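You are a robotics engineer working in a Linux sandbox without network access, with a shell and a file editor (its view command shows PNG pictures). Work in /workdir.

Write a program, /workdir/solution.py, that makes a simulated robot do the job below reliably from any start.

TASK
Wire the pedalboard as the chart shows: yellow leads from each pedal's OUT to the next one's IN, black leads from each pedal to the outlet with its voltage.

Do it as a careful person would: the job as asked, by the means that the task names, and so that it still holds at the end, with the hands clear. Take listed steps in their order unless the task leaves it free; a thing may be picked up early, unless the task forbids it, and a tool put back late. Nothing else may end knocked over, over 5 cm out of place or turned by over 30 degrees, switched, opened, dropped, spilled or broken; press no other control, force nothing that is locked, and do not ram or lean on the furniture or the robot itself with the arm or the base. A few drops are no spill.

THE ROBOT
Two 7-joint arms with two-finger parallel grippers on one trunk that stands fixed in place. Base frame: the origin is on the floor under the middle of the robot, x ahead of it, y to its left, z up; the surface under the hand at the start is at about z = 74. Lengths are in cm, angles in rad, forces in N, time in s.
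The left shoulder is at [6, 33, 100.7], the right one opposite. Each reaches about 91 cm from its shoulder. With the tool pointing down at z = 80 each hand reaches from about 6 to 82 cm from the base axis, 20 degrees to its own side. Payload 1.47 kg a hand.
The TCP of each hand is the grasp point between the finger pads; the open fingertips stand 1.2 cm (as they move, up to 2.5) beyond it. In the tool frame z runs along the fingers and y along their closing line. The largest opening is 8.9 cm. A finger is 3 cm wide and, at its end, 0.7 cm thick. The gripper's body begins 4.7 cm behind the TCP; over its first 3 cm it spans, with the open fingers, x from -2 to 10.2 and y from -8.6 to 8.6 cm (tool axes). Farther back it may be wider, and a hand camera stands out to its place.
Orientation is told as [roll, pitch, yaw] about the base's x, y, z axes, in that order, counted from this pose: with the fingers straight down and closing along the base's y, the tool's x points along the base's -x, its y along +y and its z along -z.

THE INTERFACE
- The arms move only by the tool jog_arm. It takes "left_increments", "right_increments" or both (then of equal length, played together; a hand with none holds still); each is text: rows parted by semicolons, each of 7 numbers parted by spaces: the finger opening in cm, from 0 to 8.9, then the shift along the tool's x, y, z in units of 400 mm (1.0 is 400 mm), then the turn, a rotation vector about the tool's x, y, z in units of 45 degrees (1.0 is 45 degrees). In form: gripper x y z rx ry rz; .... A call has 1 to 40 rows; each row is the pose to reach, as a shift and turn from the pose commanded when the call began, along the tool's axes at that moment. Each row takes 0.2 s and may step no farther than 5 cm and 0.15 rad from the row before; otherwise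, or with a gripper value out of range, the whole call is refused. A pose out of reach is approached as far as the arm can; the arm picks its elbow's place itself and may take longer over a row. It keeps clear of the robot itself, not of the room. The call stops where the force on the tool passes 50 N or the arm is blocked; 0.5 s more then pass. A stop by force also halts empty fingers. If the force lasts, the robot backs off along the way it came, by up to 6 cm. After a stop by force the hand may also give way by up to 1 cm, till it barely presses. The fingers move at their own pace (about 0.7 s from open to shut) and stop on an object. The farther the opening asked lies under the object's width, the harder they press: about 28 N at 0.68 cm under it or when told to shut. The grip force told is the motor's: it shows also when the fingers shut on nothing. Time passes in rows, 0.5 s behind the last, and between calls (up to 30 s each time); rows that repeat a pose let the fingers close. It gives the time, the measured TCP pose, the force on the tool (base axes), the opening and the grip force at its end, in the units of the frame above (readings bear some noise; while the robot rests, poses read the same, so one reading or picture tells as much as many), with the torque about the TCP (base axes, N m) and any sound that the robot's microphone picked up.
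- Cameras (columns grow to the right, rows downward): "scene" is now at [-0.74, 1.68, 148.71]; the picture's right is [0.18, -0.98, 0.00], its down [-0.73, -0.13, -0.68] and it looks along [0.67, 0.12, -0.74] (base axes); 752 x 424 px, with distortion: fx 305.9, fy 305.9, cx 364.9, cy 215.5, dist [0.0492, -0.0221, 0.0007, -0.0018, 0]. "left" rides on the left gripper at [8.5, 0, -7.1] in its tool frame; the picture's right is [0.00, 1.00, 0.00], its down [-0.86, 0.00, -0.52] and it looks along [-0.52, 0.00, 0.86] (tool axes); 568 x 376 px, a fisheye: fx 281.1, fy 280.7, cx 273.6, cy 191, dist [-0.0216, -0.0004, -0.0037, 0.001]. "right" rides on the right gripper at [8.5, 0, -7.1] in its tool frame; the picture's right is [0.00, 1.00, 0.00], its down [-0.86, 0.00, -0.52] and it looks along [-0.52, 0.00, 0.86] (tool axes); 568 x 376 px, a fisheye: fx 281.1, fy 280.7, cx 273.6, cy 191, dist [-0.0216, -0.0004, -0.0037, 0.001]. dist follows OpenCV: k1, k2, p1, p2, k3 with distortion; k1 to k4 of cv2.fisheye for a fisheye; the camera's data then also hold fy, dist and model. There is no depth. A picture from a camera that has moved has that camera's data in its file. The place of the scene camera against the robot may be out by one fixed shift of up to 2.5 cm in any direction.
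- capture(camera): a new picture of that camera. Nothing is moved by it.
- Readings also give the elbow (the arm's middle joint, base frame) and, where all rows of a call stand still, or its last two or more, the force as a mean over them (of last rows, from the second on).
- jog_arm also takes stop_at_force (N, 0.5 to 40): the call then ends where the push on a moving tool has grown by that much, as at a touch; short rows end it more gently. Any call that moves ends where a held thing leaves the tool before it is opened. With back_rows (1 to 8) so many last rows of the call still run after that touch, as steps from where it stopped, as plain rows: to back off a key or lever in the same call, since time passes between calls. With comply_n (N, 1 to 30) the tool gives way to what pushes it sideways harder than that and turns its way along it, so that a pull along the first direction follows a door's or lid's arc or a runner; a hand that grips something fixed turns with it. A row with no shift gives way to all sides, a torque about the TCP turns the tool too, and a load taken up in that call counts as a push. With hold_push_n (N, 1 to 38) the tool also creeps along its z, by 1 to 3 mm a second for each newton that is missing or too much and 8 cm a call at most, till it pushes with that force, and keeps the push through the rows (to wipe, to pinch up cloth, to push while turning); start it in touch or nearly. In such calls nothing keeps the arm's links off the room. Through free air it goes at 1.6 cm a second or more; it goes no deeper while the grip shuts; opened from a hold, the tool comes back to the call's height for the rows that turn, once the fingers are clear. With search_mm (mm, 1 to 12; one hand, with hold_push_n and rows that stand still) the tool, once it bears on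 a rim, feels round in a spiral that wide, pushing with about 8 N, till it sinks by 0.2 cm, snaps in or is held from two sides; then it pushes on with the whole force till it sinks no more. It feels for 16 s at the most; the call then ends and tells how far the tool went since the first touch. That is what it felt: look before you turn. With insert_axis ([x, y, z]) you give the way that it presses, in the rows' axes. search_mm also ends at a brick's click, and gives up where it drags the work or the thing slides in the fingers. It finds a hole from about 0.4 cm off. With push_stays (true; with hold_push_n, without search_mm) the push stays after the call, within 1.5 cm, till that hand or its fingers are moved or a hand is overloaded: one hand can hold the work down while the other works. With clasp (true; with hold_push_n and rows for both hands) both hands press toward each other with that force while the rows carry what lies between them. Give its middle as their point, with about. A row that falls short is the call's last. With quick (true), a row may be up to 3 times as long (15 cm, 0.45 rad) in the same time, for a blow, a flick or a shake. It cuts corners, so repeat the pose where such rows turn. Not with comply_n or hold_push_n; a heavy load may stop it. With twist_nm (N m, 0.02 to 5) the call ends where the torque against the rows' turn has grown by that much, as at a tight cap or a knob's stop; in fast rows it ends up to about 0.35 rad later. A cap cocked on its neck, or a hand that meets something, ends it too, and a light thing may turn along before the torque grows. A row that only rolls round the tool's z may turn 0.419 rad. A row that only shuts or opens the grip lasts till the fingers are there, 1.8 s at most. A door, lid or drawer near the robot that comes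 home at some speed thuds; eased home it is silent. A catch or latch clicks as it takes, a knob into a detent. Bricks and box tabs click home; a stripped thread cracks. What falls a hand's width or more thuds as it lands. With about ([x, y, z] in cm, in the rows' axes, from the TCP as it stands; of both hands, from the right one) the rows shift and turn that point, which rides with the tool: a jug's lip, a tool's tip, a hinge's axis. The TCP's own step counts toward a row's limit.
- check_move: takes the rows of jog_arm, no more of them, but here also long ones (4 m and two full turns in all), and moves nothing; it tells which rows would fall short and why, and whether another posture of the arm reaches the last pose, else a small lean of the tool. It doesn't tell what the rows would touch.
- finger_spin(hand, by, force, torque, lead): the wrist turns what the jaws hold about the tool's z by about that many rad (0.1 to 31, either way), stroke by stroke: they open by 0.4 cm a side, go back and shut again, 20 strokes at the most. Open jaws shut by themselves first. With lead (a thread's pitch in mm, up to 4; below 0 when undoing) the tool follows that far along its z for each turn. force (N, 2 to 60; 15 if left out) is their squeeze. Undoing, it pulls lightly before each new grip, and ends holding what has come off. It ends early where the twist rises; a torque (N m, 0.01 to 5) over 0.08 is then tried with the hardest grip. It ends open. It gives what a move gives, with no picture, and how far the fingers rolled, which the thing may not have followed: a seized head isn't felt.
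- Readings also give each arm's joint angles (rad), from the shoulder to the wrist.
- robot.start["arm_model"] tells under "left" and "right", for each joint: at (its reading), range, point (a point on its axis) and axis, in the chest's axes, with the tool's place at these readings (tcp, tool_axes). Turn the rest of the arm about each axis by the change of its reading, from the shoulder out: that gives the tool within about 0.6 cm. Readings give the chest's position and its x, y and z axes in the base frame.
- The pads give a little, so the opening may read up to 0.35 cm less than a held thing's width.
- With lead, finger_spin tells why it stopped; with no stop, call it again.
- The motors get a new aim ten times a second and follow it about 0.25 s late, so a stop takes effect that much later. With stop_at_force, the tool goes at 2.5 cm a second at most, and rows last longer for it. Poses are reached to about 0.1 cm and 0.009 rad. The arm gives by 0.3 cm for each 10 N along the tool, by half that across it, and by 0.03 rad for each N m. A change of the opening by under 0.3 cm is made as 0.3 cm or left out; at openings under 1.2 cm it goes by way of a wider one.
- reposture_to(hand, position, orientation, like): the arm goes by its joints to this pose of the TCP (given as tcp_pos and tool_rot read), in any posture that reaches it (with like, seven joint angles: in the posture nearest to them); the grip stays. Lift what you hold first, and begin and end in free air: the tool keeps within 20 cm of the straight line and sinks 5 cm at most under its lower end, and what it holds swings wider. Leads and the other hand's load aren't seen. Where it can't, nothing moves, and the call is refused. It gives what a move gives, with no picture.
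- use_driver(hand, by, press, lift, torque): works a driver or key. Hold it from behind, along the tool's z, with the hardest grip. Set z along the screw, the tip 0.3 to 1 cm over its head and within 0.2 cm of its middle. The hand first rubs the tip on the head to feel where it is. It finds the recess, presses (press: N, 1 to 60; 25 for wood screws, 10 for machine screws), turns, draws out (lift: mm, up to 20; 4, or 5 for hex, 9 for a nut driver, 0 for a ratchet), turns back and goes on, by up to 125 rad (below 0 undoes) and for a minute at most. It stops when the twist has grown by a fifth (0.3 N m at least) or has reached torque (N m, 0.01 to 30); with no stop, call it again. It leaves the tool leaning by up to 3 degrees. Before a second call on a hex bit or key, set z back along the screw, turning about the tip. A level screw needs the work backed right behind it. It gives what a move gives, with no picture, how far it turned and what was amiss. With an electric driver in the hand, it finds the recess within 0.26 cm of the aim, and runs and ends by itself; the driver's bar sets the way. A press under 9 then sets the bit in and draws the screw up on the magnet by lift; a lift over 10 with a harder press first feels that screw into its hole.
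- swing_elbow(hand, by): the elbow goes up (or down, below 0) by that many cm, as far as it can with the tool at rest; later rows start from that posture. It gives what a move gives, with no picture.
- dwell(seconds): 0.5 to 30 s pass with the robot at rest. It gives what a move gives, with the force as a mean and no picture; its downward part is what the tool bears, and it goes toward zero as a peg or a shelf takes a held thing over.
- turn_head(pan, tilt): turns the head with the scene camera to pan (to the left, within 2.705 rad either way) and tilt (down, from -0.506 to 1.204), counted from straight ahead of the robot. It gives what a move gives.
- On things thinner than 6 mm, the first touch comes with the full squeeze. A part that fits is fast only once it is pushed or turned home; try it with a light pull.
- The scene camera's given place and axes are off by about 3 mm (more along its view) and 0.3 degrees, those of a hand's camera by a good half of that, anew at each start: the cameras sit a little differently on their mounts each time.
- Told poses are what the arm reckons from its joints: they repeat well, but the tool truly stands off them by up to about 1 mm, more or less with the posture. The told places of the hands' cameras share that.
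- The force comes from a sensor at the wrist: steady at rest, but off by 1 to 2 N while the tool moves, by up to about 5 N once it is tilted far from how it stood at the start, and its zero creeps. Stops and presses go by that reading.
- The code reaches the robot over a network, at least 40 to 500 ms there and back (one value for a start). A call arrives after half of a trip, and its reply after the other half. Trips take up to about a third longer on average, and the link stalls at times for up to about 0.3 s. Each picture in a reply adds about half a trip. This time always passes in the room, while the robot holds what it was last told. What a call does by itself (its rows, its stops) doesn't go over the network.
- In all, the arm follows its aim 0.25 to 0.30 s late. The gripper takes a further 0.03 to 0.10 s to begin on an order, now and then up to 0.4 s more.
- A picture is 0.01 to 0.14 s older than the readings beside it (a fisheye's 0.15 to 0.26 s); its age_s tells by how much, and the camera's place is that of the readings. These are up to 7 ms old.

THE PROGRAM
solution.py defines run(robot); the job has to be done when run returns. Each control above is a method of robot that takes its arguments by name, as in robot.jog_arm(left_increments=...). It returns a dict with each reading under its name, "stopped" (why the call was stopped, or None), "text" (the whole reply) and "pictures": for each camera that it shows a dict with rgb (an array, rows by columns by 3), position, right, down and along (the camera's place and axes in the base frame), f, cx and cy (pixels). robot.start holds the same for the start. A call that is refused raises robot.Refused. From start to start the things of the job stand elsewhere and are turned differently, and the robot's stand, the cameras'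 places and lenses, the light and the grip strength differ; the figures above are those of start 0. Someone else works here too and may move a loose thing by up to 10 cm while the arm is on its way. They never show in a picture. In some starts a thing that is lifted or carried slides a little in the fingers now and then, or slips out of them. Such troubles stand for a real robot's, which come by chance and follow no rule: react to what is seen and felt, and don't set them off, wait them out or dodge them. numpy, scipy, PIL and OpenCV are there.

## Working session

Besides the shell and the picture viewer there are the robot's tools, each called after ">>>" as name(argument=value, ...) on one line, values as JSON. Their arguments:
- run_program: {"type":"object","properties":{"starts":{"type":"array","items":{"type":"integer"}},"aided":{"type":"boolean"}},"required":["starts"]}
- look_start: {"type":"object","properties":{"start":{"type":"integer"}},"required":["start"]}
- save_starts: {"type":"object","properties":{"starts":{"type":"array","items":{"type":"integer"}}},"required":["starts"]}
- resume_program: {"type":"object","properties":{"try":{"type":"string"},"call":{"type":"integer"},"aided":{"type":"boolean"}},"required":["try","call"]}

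Start 0 reads:
t: 0.0
left_tcp_pos: [33.88, 19.73, 111.31]
left_tool_rot: [0.002, 0.002, 0.002]
left_force: [0.0, 0.0, 0.0]
left_torque: [0.0, 0.0, 0.0]
left_finger_gap: 8.87
left_gripper_force: 0.1
left_joint angles: [1.176, -0.658, -0.476, 2.117, -0.284, 1.625, -2.367]
left_elbow: [2.7, 47.12, 126.71]
right_tcp_pos: [45.26, -9.71, 104.76]
right_tool_rot: [-0.001, 0.0, 0.0]
right_force: [0.0, 0.0, 0.0]
right_torque: [0.0, 0.0, 0.0]
right_finger_gap: 8.87
right_gripper_force: 0.1
right_joint angles: [0.459, -0.079, 0.073, 1.897, 0.005, 1.325, -2.611]
right_elbow: [8.53, -31.41, 130.31]
chest position: [0.01, -0.02, 100.7]
chest axes: [[1.0, 0.0004, 0.0], [-0.0004, 1.0, 0.0], [0.0, 0.0, 1.0]]
head pan, tilt: [0.176, 0.829]
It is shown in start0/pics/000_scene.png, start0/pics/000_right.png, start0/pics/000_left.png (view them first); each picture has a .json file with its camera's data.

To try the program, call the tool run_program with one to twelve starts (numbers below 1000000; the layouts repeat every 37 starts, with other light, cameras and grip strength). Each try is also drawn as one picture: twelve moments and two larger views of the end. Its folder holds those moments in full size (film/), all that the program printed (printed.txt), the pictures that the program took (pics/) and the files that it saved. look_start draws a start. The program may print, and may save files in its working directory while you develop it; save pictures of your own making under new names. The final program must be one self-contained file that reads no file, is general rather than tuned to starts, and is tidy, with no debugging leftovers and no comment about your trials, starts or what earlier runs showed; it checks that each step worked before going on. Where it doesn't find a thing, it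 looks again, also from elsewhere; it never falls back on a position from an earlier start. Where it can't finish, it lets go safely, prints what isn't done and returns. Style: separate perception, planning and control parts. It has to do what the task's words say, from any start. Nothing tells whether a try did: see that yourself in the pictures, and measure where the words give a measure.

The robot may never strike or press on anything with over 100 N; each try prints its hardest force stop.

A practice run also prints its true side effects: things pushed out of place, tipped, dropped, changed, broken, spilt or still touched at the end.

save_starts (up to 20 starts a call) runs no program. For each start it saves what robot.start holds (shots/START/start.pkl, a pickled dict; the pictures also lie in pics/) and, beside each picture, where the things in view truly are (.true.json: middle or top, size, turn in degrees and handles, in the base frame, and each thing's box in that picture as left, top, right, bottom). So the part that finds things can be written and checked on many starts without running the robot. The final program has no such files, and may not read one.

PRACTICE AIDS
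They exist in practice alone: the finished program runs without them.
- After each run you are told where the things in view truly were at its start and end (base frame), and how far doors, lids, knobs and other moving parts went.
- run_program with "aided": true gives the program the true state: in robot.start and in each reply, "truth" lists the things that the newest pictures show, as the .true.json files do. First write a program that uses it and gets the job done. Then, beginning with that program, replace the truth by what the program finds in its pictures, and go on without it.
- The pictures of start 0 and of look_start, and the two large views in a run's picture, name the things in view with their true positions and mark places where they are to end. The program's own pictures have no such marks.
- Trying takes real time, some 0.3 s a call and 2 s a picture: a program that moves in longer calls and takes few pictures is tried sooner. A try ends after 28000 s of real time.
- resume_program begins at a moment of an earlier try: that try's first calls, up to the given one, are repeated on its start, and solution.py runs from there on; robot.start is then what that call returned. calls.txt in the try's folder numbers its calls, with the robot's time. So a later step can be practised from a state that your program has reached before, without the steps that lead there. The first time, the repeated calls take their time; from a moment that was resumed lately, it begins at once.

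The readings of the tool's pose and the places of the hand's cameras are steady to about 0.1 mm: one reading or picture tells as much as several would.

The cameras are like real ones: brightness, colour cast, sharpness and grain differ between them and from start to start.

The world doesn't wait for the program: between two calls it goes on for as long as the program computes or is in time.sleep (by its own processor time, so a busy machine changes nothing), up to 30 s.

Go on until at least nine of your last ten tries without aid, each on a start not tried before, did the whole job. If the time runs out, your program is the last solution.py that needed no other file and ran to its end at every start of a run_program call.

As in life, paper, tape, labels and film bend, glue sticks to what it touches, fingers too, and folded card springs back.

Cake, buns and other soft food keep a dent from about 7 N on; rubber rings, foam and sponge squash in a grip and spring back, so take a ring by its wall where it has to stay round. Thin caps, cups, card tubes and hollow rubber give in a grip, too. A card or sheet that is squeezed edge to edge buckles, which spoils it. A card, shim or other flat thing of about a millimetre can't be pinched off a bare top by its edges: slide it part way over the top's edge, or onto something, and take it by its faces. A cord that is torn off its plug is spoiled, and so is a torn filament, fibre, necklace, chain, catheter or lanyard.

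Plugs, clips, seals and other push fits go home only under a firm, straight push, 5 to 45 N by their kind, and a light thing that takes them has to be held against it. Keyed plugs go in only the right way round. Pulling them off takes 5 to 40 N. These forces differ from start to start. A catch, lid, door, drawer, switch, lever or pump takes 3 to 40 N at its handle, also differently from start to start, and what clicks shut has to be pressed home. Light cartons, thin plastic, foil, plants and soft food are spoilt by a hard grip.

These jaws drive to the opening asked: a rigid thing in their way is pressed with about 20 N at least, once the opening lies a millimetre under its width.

```bash
cd /workdir; ls -laR . | head -60; nproc; free -g; python3 -c "import cv2, scipy, numpy; print(cv2.__version__, scipy.__version__, numpy.__version__)"; pip list 2>/dev/null
```

```text
.:
total 16
drwxr-xr-x  4 agent agent 4096 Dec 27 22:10 .
drwxr-xr-x 22 root  root  4096 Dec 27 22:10 ..
drwxr-xr-x  2 agent agent 4096 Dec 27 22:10 pics
drwxr-xr-x  3 agent agent 4096 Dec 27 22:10 start0

./pics:
total 8
drwxr-xr-x 2 agent agent 4096 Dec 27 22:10 .
drwxr-xr-x 4 agent agent 4096 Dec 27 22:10 ..

./start0:
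total 12
drwxr-xr-x 3 agent agent 4096 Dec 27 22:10 .
drwxr-xr-x 4 agent agent 4096 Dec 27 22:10 ..
drwxr-xr-x 2 agent agent 4096 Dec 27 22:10 pics

./start0/pics:
total 1140
drwxr-xr-x 2 agent agent   4096 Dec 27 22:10 .
drwxr-xr-x 3 agent agent   4096 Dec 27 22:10 ..
-rw-r--r-- 1 agent agent    269 Jan  1  1970 000_left.json
-rw-r--r-- 1 agent agent 374630 Jan  1  1970 000_left.png
-rw-r--r-- 1 agent agent    271 Jan  1  1970 000_right.json
-rw-r--r-- 1 agent agent 358910 Jan  1  1970 000_right.png
-rw-r--r-- 1 agent agent    274 Jan  1  1970 000_scene.json
-rw-r--r-- 1 agent agent 408440 Jan  1  1970 000_scene.png
2
               total        used        free      shared  buff/cache   available
Mem:               3           0           3           0           0           3
Swap:              0           0           0
4.12.0 1.16.1 2.3.5
```

View /workdir/start0/pics/000_scene.png

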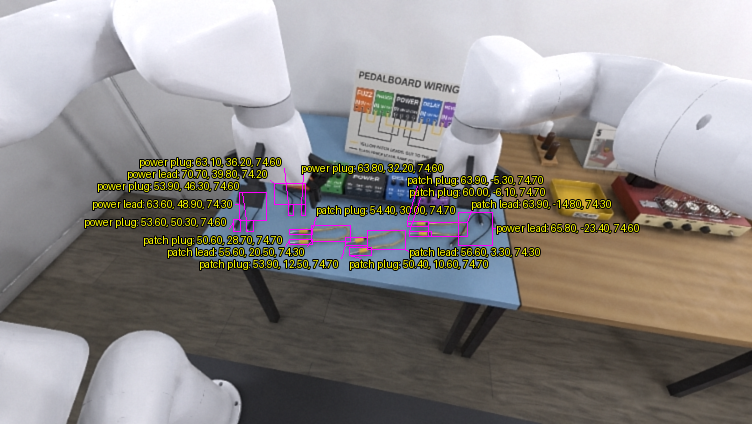

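View /workdir/start0/pics/000_right.png

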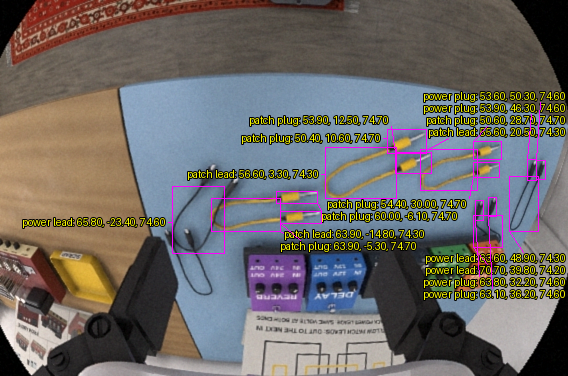

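View /workdir/start0/pics/000_left.png

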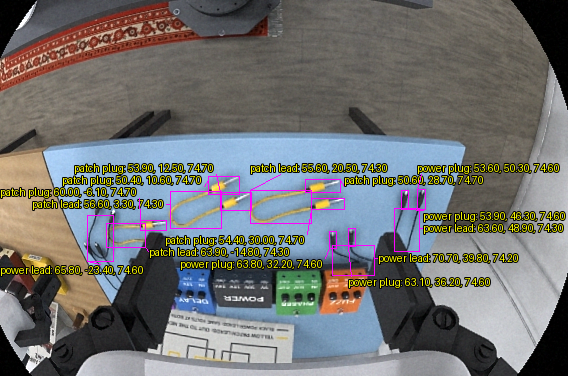

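>>> save_starts(starts=[0,1,2,3,4,5,6,7,8,9,10,11,12,13,14,15,16,17,18,19])

```text
shots/0: start.pkl, pics/000_scene.true.json, pics/000_right.true.json, pics/000_left.true.json
shots/1: start.pkl, pics/000_scene.true.json, pics/000_right.true.json, pics/000_left.true.json
shots/2: start.pkl, pics/000_scene.true.json, pics/000_right.true.json, pics/000_left.true.json
shots/3: start.pkl, pics/000_scene.true.json, pics/000_right.true.json, pics/000_left.true.json
shots/4: start.pkl, pics/000_scene.true.json, pics/000_right.true.json, pics/000_left.true.json
shots/5: start.pkl, pics/000_scene.true.json, pics/000_right.true.json, pics/000_left.true.json
shots/6: start.pkl, pics/000_scene.true.json, pics/000_right.true.json, pics/000_left.true.json
shots/7: start.pkl, pics/000_scene.true.json, pics/000_right.true.json, pics/000_left.true.json
shots/8: start.pkl, pics/000_scene.true.json, pics/000_right.true.json, pics/000_left.true.json
shots/9: start.pkl, pics/000_scene.true.json, pics/000_right.true.json, pics/000_left.true.json
shots/10: start.pkl, pics/000_scene.true.json, pics/000_right.true.json, pics/000_left.true.json
shots/11: start.pkl, pics/000_scene.true.json, pics/000_right.true.json, pics/000_left.true.json
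shots/12: start.pkl, pics/000_scene.true.json, pics/000_right.true.json, pics/000_left.true.json
shots/13: start.pkl, pics/000_scene.true.json, pics/000_right.true.json, pics/000_left.true.json
shots/14: start.pkl, pics/000_scene.true.json, pics/000_right.true.json, pics/000_left.true.json
shots/15: start.pkl, pics/000_scene.true.json, pics/000_right.true.json, pics/000_left.true.json
shots/16: start.pkl, pics/000_scene.true.json, pics/000_right.true.json, pics/000_left.true.json
shots/17: start.pkl, pics/000_scene.true.json, pics/000_right.true.json, pics/000_left.true.json
shots/18: start.pkl, pics/000_scene.true.json, pics/000_right.true.json, pics/000_left.true.json
shots/19: start.pkl, pics/000_scene.true.json, pics/000_right.true.json, pics/000_left.true.json
```

```bash
cd /workdir; cat start0/pics/*.json; echo; ls -R shots | head -30; ls pics | head
```

```text
{"position": [25.35, 19.74, 118.44], "right": [-0.002, 1.0, 0.0007], "down": [0.8564, 0.0014, 0.5163], "along": [0.5163, 0.0015, -0.8564], "f": 281.1, "cx": 273.6, "cy": 191.0, "fy": 280.7, "dist": [-0.0216, -0.0004, -0.0037, 0.001], "model": "fisheye", "age_s": 0.221}{"position": [36.81, -9.63, 111.89], "right": [-0.0005, 1.0, -0.0013], "down": [0.8557, 0.001, 0.5173], "along": [0.5173, -0.0009, -0.8557], "f": 281.1, "cx": 273.6, "cy": 191.0, "fy": 280.7, "dist": [-0.0216, -0.0004, -0.0037, 0.001], "model": "fisheye", "age_s": 0.179}{"position": [-0.74, 1.68, 148.71], "right": [0.1755, -0.9845, 0.0], "down": [-0.7258, -0.1294, -0.6756], "along": [0.6651, 0.1185, -0.7373], "f": 305.9, "cx": 364.9, "cy": 215.5, "fy": 305.9, "dist": [0.0492, -0.0221, 0.0007, -0.0018, 0], "model": "radial", "age_s": 0.025}
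shots:
0
1
10
11
12
13
14
15
16
17
18
19
2
3
4
5
6
7
8
9

shots/0:
pics
start.pkl

shots/0/pics:
000_left.json
000_left.png
000_left.true.json
```

```bash
cd /workdir; python3 -c "
import pickle, json
s=pickle.load(open('shots/0/start.pkl','rb'))
for k,v in s.items():
    if k=='pictures':
        for c,p in v.items(): print(c,{a:(b if a!='rgb' else b.shape) for a,b in p.items()})
    else: print(k, ':', v)
"; cat shots/0/pics/000_scene.true.json; echo; cat shots/0/pics/000_right.true.json
```

```text
stopped : None
text : t: 0.0
left_tcp_pos: [33.88, 19.73, 111.31]
left_tool_rot: [0.002, 0.002, 0.002]
left_force: [0.0, 0.0, 0.0]
left_torque: [0.0, 0.0, 0.0]
left_finger_gap: 8.87
left_gripper_force: 0.1
left_joint angles: [1.176, -0.658, -0.476, 2.117, -0.284, 1.625, -2.367]
left_elbow: [2.7, 47.12, 126.71]
right_tcp_pos: [45.26, -9.71, 104.76]
right_tool_rot: [-0.001, 0.0, 0.0]
right_force: [0.0, 0.0, 0.0]
right_torque: [0.0, 0.0, 0.0]
right_finger_gap: 8.87
right_gripper_force: 0.1
right_joint angles: [0.459, -0.079, 0.073, 1.897, 0.005, 1.325, -2.611]
right_elbow: [8.53, -31.41, 130.31]
chest position: [0.01, -0.02, 100.7]
chest axes: [[1.0, 0.0004, 0.0], [-0.0004, 1.0, 0.0], [0.0, 0.0, 1.0]]
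head pan, tilt: [0.176, 0.829]
t : 0.0
left_tcp_pos : [33.88, 19.73, 111.31]
left_tool_rot : [0.002, 0.002, 0.002]
left_force : [0.0, 0.0, 0.0]
left_torque : [0.0, 0.0, 0.0]
left_finger_gap : 8.87
left_gripper_force : 0.1
left_joint angles : [1.176, -0.658, -0.476, 2.117, -0.284, 1.625, -2.367]
left_elbow : [2.7, 47.12, 126.71]
right_tcp_pos : [45.26, -9.71, 104.76]
right_tool_rot : [-0.001, 0.0, 0.0]
right_force : [0.0, 0.0, 0.0]
right_torque : [0.0, 0.0, 0.0]
right_finger_gap : 8.87
right_gripper_force : 0.1
right_joint angles : [0.459, -0.079, 0.073, 1.897, 0.005, 1.325, -2.611]
right_elbow : [8.53, -31.41, 130.31]
chest position : [0.01, -0.02, 100.7]
chest axes : [[1.0, 0.0004, 0.0], [-0.0004, 1.0, 0.0], [0.0, 0.0, 1.0]]
head pan, tilt : [0.176, 0.829]
scene {'position': array([ -0.74,   1.68, 148.71]), 'right': array([ 0.1755, -0.9845,  0.    ]), 'down': array([-0.7258, -0.1294, -0.6756]), 'along': array([ 0.6651,  0.1185, -0.7373]), 'f': 305.9, 'cx': 364.9, 'cy': 215.5, 'fy': 305.9, 'dist': array([ 0.0492, -0.0221,  0.0007, -0.0018,  0.    ]), 'model': 'radial', 'age_s': 0.025, 'rgb': (424, 752, 3)}
right {'position': array([ 36.81,  -9.63, 111.89]), 'right': array([-5.0e-04,  1.0e+00, -1.3e-03]), 'down': array([0.8557, 0.001 , 0.5173]), 'along': array([ 0.5173, -0.0009, -0.8557]), 'f': 281.1, 'cx': 273.6, 'cy': 191.0, 'fy': 280.7, 'dist': array([-0.0216, -0.0004, -0.0037,  0.001 ]), 'model': 'fisheye', 'age_s': 0.179, 'rgb': (376, 568, 3)}
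left {'position': array([ 25.35,  19.74, 118.44]), 'right': array([-2.e-03,  1.e+00,  7.e-04]), 'down': array([0.8564, 0.0014, 0.5163]), 'along': array([ 0.5163,  0.0015, -0.8564]), 'f': 281.1, 'cx': 273.6, 'cy': 191.0, 'fy': 280.7, 'dist': array([-0.0216, -0.0004, -0.0037,  0.001 ]), 'model': 'fisheye', 'age_s': 0.221, 'rgb': (376, 568, 3)}
arm_model : {'left': {'at': [1.17653, -0.65834, -0.47613, 2.11743, -0.28466, 1.6256, -2.36702], 'range': [[-3.05433, 3.05433], [-2.02458, 2.05949], [-3.05433, 3.05433], [-0.05236, 3.15905], [-3.05433, 3.05433], [-1.65806, 3.10669], [-3.05433, 3.05433]], 'point': [[6.0, 33.0, 0.0], [6.0, 33.0, 0.0], [-0.88, 49.55, 23.18], [2.75, 47.07, 26.03], [28.46, 25.0, 35.29], [28.46, 25.0, 35.29], [33.88, 19.7, 25.58]], 'axis': [[0.0, 0.0, -1.0], [0.9233, 0.3841, 0.0], [0.235, -0.5649, -0.791], [0.6814, 0.6761, -0.2804], [-0.7143, 0.6978, -0.0534], [0.6988, 0.7153, 0.0001], [0.001, -0.0011, 1.0]], 'slides': [False, False, False, False, False, False, False], 'tcp': [33.87, 19.72, 10.6], 'tool_axes': [[-1.0, -0.0008, 0.001], [-0.0008, 1.0, 0.0011], [-0.001, 0.0011, -1.0]]}, 'right': {'at': [0.4592, -0.07871, 0.07295, 1.89647, 0.00506, 1.32401, -2.61014], 'range': [[-3.05433, 3.05433], [-2.02458, 2.05949], [-3.05433, 3.05433], [-0.05236, 3.15905], [-3.05433, 3.05433], [-1.65806, 3.10669], [-3.05433, 3.05433]], 'point': [[6.0, -33.0, 0.0], [6.0, -33.0, 0.0], [3.94, -34.02, 29.21], [8.45, -31.36, 29.62], [38.7, -13.56, 28.75], [38.7, -13.56, 28.75], [45.26, -9.72, 19.05]], 'axis': [[0.0, 0.0, 1.0], [-0.4432, 0.8964, 0.0], [-0.0704, -0.0348, 0.9969], [-0.5072, 0.8618, -0.0057], [0.8363, 0.4906, -0.2447], [-0.5062, 0.8624, -0.0009], [0.0001, -0.0009, -1.0]], 'slides': [False, False, False, False, False, False, False], 'tcp': [45.26, -9.74, 4.07], 'tool_axes':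 [[-1.0, 0.0007, -0.0001], [0.0007, 1.0, -0.0009], [0.0001, -0.0009, -1.0]]}}
{"time_s": 0.0, "things": [{"name": "patch lead", "centre": [55.6, 20.5, 74.3], "corners": [[51.6, 25.8, 74.7], [56.0, 15.5, 74.2], [58.8, 16.6, 74.2], [55.4, 27.1, 74.7]], "top_z": 74.7, "box": [311, 225, 350, 241]}, {"name": "patch plug", "centre": [50.6, 28.7, 74.7], "size": [1.4, 1.4, 6.6], "yaw": -2.0, "tilt": 90, "foot_top_z": [74.0, 75.4], "box": [289, 239, 312, 244]}, {"name": "patch plug", "centre": [54.4, 30.0, 74.7], "size": [1.4, 1.4, 6.6], "yaw": -14.0, "tilt": 90, "foot_top_z": [74.0, 75.4], "box": [289, 229, 312, 234]}, {"name": "patch lead", "centre": [56.6, 3.3, 74.3], "corners": [[51.8, 7.9, 74.7], [57.8, -1.5, 74.2], [60.4, 0.0, 74.2], [55.4, 9.8, 74.7]], "top_z": 74.7, "box": [367, 230, 405, 249]}, {"name": "patch plug", "centre": [50.4, 10.6, 74.7], "size": [1.4, 1.4, 6.6], "yaw": 7.0, "tilt": 90, "foot_top_z": [74.0, 75.4], "box": [349, 247, 371, 255]}, {"name": "patch plug", "centre": [53.9, 12.5, 74.7], "size": [1.4, 1.4, 6.6], "yaw": -4.0, "tilt": 90, "foot_top_z": [74.0, 75.4], "box": [345, 237, 367, 245]}, {"name": "patch lead", "centre": [63.9, -14.8, 74.3], "corners": [[60.6, -9.1, 74.7], [63.7, -19.8, 74.2], [66.6, -19.1, 74.2], [64.6, -8.3, 74.7]], "top_z": 74.7, "box": [428, 222, 467, 236]}, {"name": "patch plug", "centre": [60.0, -6.1, 74.7], "size": [1.4, 1.4, 6.6], "yaw": -15.0, "tilt": 90, "foot_top_z": [74.0, 75.4], "box": [409, 231, 431, 236]}, {"name": "patch plug", "centre": [63.9, -5.3, 74.7], "size": [1.4, 1.4, 6.6], "yaw": -29.0, "tilt": 90, "foot_top_z": [74.0, 75.4], "box": [407, 221, 428, 226]}, {"name": "power lead", "centre": [63.6, 48.9, 74.3], "corners": [[55.7, 50.4, 74.6], [56.0, 46.4, 74.6], [70.3, 48.1, 74.2], [70.0, 51.1, 74.2]], "top_z": 74.6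, "box": [239, 192, 266, 220]}, {"name": "power plug", "centre": [53.9, 46.3, 74.6], "size": [1.2, 1.2, 4.6], "yaw": 76.0, "tilt": 90, "foot_top_z": [74.0, 75.2], "box": [246, 220, 253, 231]}, {"name": "power plug", "centre": [53.6, 50.3, 74.6], "size": [1.2, 1.2, 4.6], "yaw": -22.0, "tilt": 90, "foot_top_z": [74.0, 75.2], "box": [233, 219, 240, 231]}, {"name": "power lead", "centre": [70.7, 39.8, 74.2], "corners": [[65.2, 36.5, 74.6], [65.8, 32.6, 74.6], [75.7, 44.3, 74.2], [74.2, 46.0, 74.2]], "top_z": 74.6, "box": [274, 183, 305, 204]}, {"name": "power plug", "centre": [63.8, 32.2, 74.6], "size": [1.2, 1.2, 4.6], "yaw": 95.0, "tilt": 90, "foot_top_z": [74.0, 75.2], "box": [301, 204, 305, 215]}, {"name": "power plug", "centre": [63.1, 36.2, 74.6], "size": [1.2, 1.2, 4.6], "yaw": -74.0, "tilt": 90, "foot_top_z": [74.0, 75.2], "box": [288, 204, 293, 215]}, {"name": "power lead", "centre": [65.8, -23.4, 74.6], "corners": [[58.2, -20.9, 74.6], [70.0, -28.0, 74.3], [72.0, -24.7, 74.9], [60.4, -17.6, 74.6]], "top_z": 75.0, "box": [458, 212, 492, 245]}]}
{"time_s": 0.0, "things": [{"name": "patch lead", "centre": [55.6, 20.5, 74.3], "corners": [[51.6, 25.8, 74.7], [56.0, 15.5, 74.2], [58.8, 16.6, 74.2], [55.4, 27.1, 74.7]], "top_z": 74.7, "box": [420, 149, 477, 190]}, {"name": "patch plug", "centre": [50.6, 28.7, 74.7], "size": [1.4, 1.4, 6.6], "yaw": -2.0, "tilt": 90, "foot_top_z": [74.0, 75.4], "box": [473, 141, 501, 159]}, {"name": "patch plug", "centre": [54.4, 30.0, 74.7], "size": [1.4, 1.4, 6.6], "yaw": -14.0, "tilt": 90, "foot_top_z": [74.0, 75.4], "box": [473, 162, 499, 177]}, {"name": "patch lead", "centre": [56.6, 3.3, 74.3], "corners": [[51.8, 7.9, 74.7], [57.8, -1.5, 74.2], [60.4, 0.0, 74.2], [55.4, 9.8, 74.7]], "top_z": 74.7, "box": [325, 147, 396, 198]}, {"name":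 "patch plug", "centre": [50.4, 10.6, 74.7], "size": [1.4, 1.4, 6.6], "yaw": 7.0, "tilt": 90, "foot_top_z": [74.0, 75.4], "box": [387, 129, 426, 153]}, {"name": "patch plug", "centre": [53.9, 12.5, 74.7], "size": [1.4, 1.4, 6.6], "yaw": -4.0, "tilt": 90, "foot_top_z": [74.0, 75.4], "box": [395, 152, 431, 173]}, {"name": "patch lead", "centre": [63.9, -14.8, 74.3], "corners": [[60.6, -9.1, 74.7], [63.7, -19.8, 74.2], [66.6, -19.1, 74.2], [64.6, -8.3, 74.7]], "top_z": 74.7, "box": [211, 198, 280, 231]}, {"name": "patch plug", "centre": [60.0, -6.1, 74.7], "size": [1.4, 1.4, 6.6], "yaw": -15.0, "tilt": 90, "foot_top_z": [74.0, 75.4], "box": [276, 191, 317, 203]}, {"name": "patch plug", "centre": [63.9, -5.3, 74.7], "size": [1.4, 1.4, 6.6], "yaw": -29.0, "tilt": 90, "foot_top_z": [74.0, 75.4], "box": [280, 211, 321, 223]}, {"name": "power lead", "centre": [63.6, 48.9, 74.3], "corners": [[55.7, 50.4, 74.6], [56.0, 46.4, 74.6], [70.3, 48.1, 74.2], [70.0, 51.1, 74.2]], "top_z": 74.6, "box": [509, 176, 538, 231]}, {"name": "power plug", "centre": [53.9, 46.3, 74.6], "size": [1.2, 1.2, 4.6], "yaw": 76.0, "tilt": 90, "foot_top_z": [74.0, 75.2], "box": [527, 159, 536, 180]}, {"name": "power plug", "centre": [53.6, 50.3, 74.6], "size": [1.2, 1.2, 4.6], "yaw": -22.0, "tilt": 90, "foot_top_z": [74.0, 75.2], "box": [536, 160, 545, 179]}, {"name": "power lead", "centre": [70.7, 39.8, 74.2], "corners": [[65.2, 36.5, 74.6], [65.8, 32.6, 74.6], [75.7, 44.3, 74.2], [74.2, 46.0, 74.2]], "top_z": 74.6, "box": [473, 215, 502, 247]}, {"name": "power plug", "centre": [63.8, 32.2, 74.6], "size": [1.2, 1.2, 4.6], "yaw": 95.0, "tilt": 90, "foot_top_z": [74.0, 75.2], "box": [475, 200, 483, 220]}, {"name": "power plug", "centre": [63.1, 36.2, 74.6], "size": [1.2, 1.2, 4.6], "yaw": -74.0, "tilt": 90,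 "foot_top_z": [74.0, 75.2], "box": [488, 197, 496, 216]}, {"name": "power lead", "centre": [65.8, -23.4, 74.6], "corners": [[58.2, -20.9, 74.6], [70.0, -28.0, 74.3], [72.0, -24.7, 74.9], [60.4, -17.6, 74.6]], "top_z": 75.0, "box": [172, 186, 224, 253]}]}
```

>>> save_starts(starts=[20,21,22,23,24,25,26,27,28,29,30,31,32,33,34,35,36])

```text
shots/20: start.pkl, pics/000_scene.true.json, pics/000_right.true.json, pics/000_left.true.json
shots/21: start.pkl, pics/000_scene.true.json, pics/000_right.true.json, pics/000_left.true.json
shots/22: start.pkl, pics/000_scene.true.json, pics/000_right.true.json, pics/000_left.true.json
shots/23: start.pkl, pics/000_scene.true.json, pics/000_right.true.json, pics/000_left.true.json
shots/24: start.pkl, pics/000_scene.true.json, pics/000_right.true.json, pics/000_left.true.json
shots/25: start.pkl, pics/000_scene.true.json, pics/000_right.true.json, pics/000_left.true.json
shots/26: start.pkl, pics/000_scene.true.json, pics/000_right.true.json, pics/000_left.true.json
shots/27: start.pkl, pics/000_scene.true.json, pics/000_right.true.json, pics/000_left.true.json
shots/28: start.pkl, pics/000_scene.true.json, pics/000_right.true.json, pics/000_left.true.json
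shots/29: start.pkl, pics/000_scene.true.json, pics/000_right.true.json, pics/000_left.true.json
shots/30: start.pkl, pics/000_scene.true.json, pics/000_right.true.json, pics/000_left.true.json
shots/31: start.pkl, pics/000_scene.true.json, pics/000_right.true.json, pics/000_left.true.json
shots/32: start.pkl, pics/000_scene.true.json, pics/000_right.true.json, pics/000_left.true.json
shots/33: start.pkl, pics/000_scene.true.json, pics/000_right.true.json, pics/000_left.true.json
shots/34: start.pkl, pics/000_scene.true.json, pics/000_right.true.json, pics/000_left.true.json
shots/35: start.pkl, pics/000_scene.true.json, pics/000_right.true.json, pics/000_left.true.json
shots/36: start.pkl, pics/000_scene.true.json, pics/000_right.true.json, pics/000_left.true.json
```

```bash
cd /workdir; mkdir -p v; cat > mont.py <<'E'
import sys, cv2, numpy as np, pickle
def load(s): return pickle.load(open(f'shots/{s}/start.pkl','rb'))
def mont(ims, n):
    h=max(i.shape[0] for i in ims); w=max(i.shape[1] for i in ims)
    rows=(len(ims)+n-1)//n
    out=np.zeros((rows*h,n*w,3),np.uint8)
    for k,i in enumerate(ims):
        if i.ndim==2: i=np.dstack([i]*3)
        out[(k//n)*h:(k//n)*h+i.shape[0],(k%n)*w:(k%n)*w+i.shape[1]]=i
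    return out
def save(p,im): cv2.imwrite(p,np.ascontiguousarray(im[...,::-1]) if im.ndim==3 else im)
if __name__=='__main__':
    for g in range(4):
        ims=[]
        for s in range(g*10,min(37,g*10+10)):
            im=load(s)['pictures']['scene']['rgb'][30:330,130:630].copy()
            cv2.putText(im,str(s),(5,20),0,0.7,(255,0,0),2)
            ims.append(im)
        save(f'v/m{g}.png',mont(ims,3))
    s=load(0)
    for c in ['scene','left','right']:
        save(f'v/s0_{c}.png',cv2.resize(s['pictures'][c]['rgb'],None,fx=2.5,fy=2.5,interpolation=cv2.INTER_CUBIC))
E
python3 mont.py
```

```text
(no output)
```

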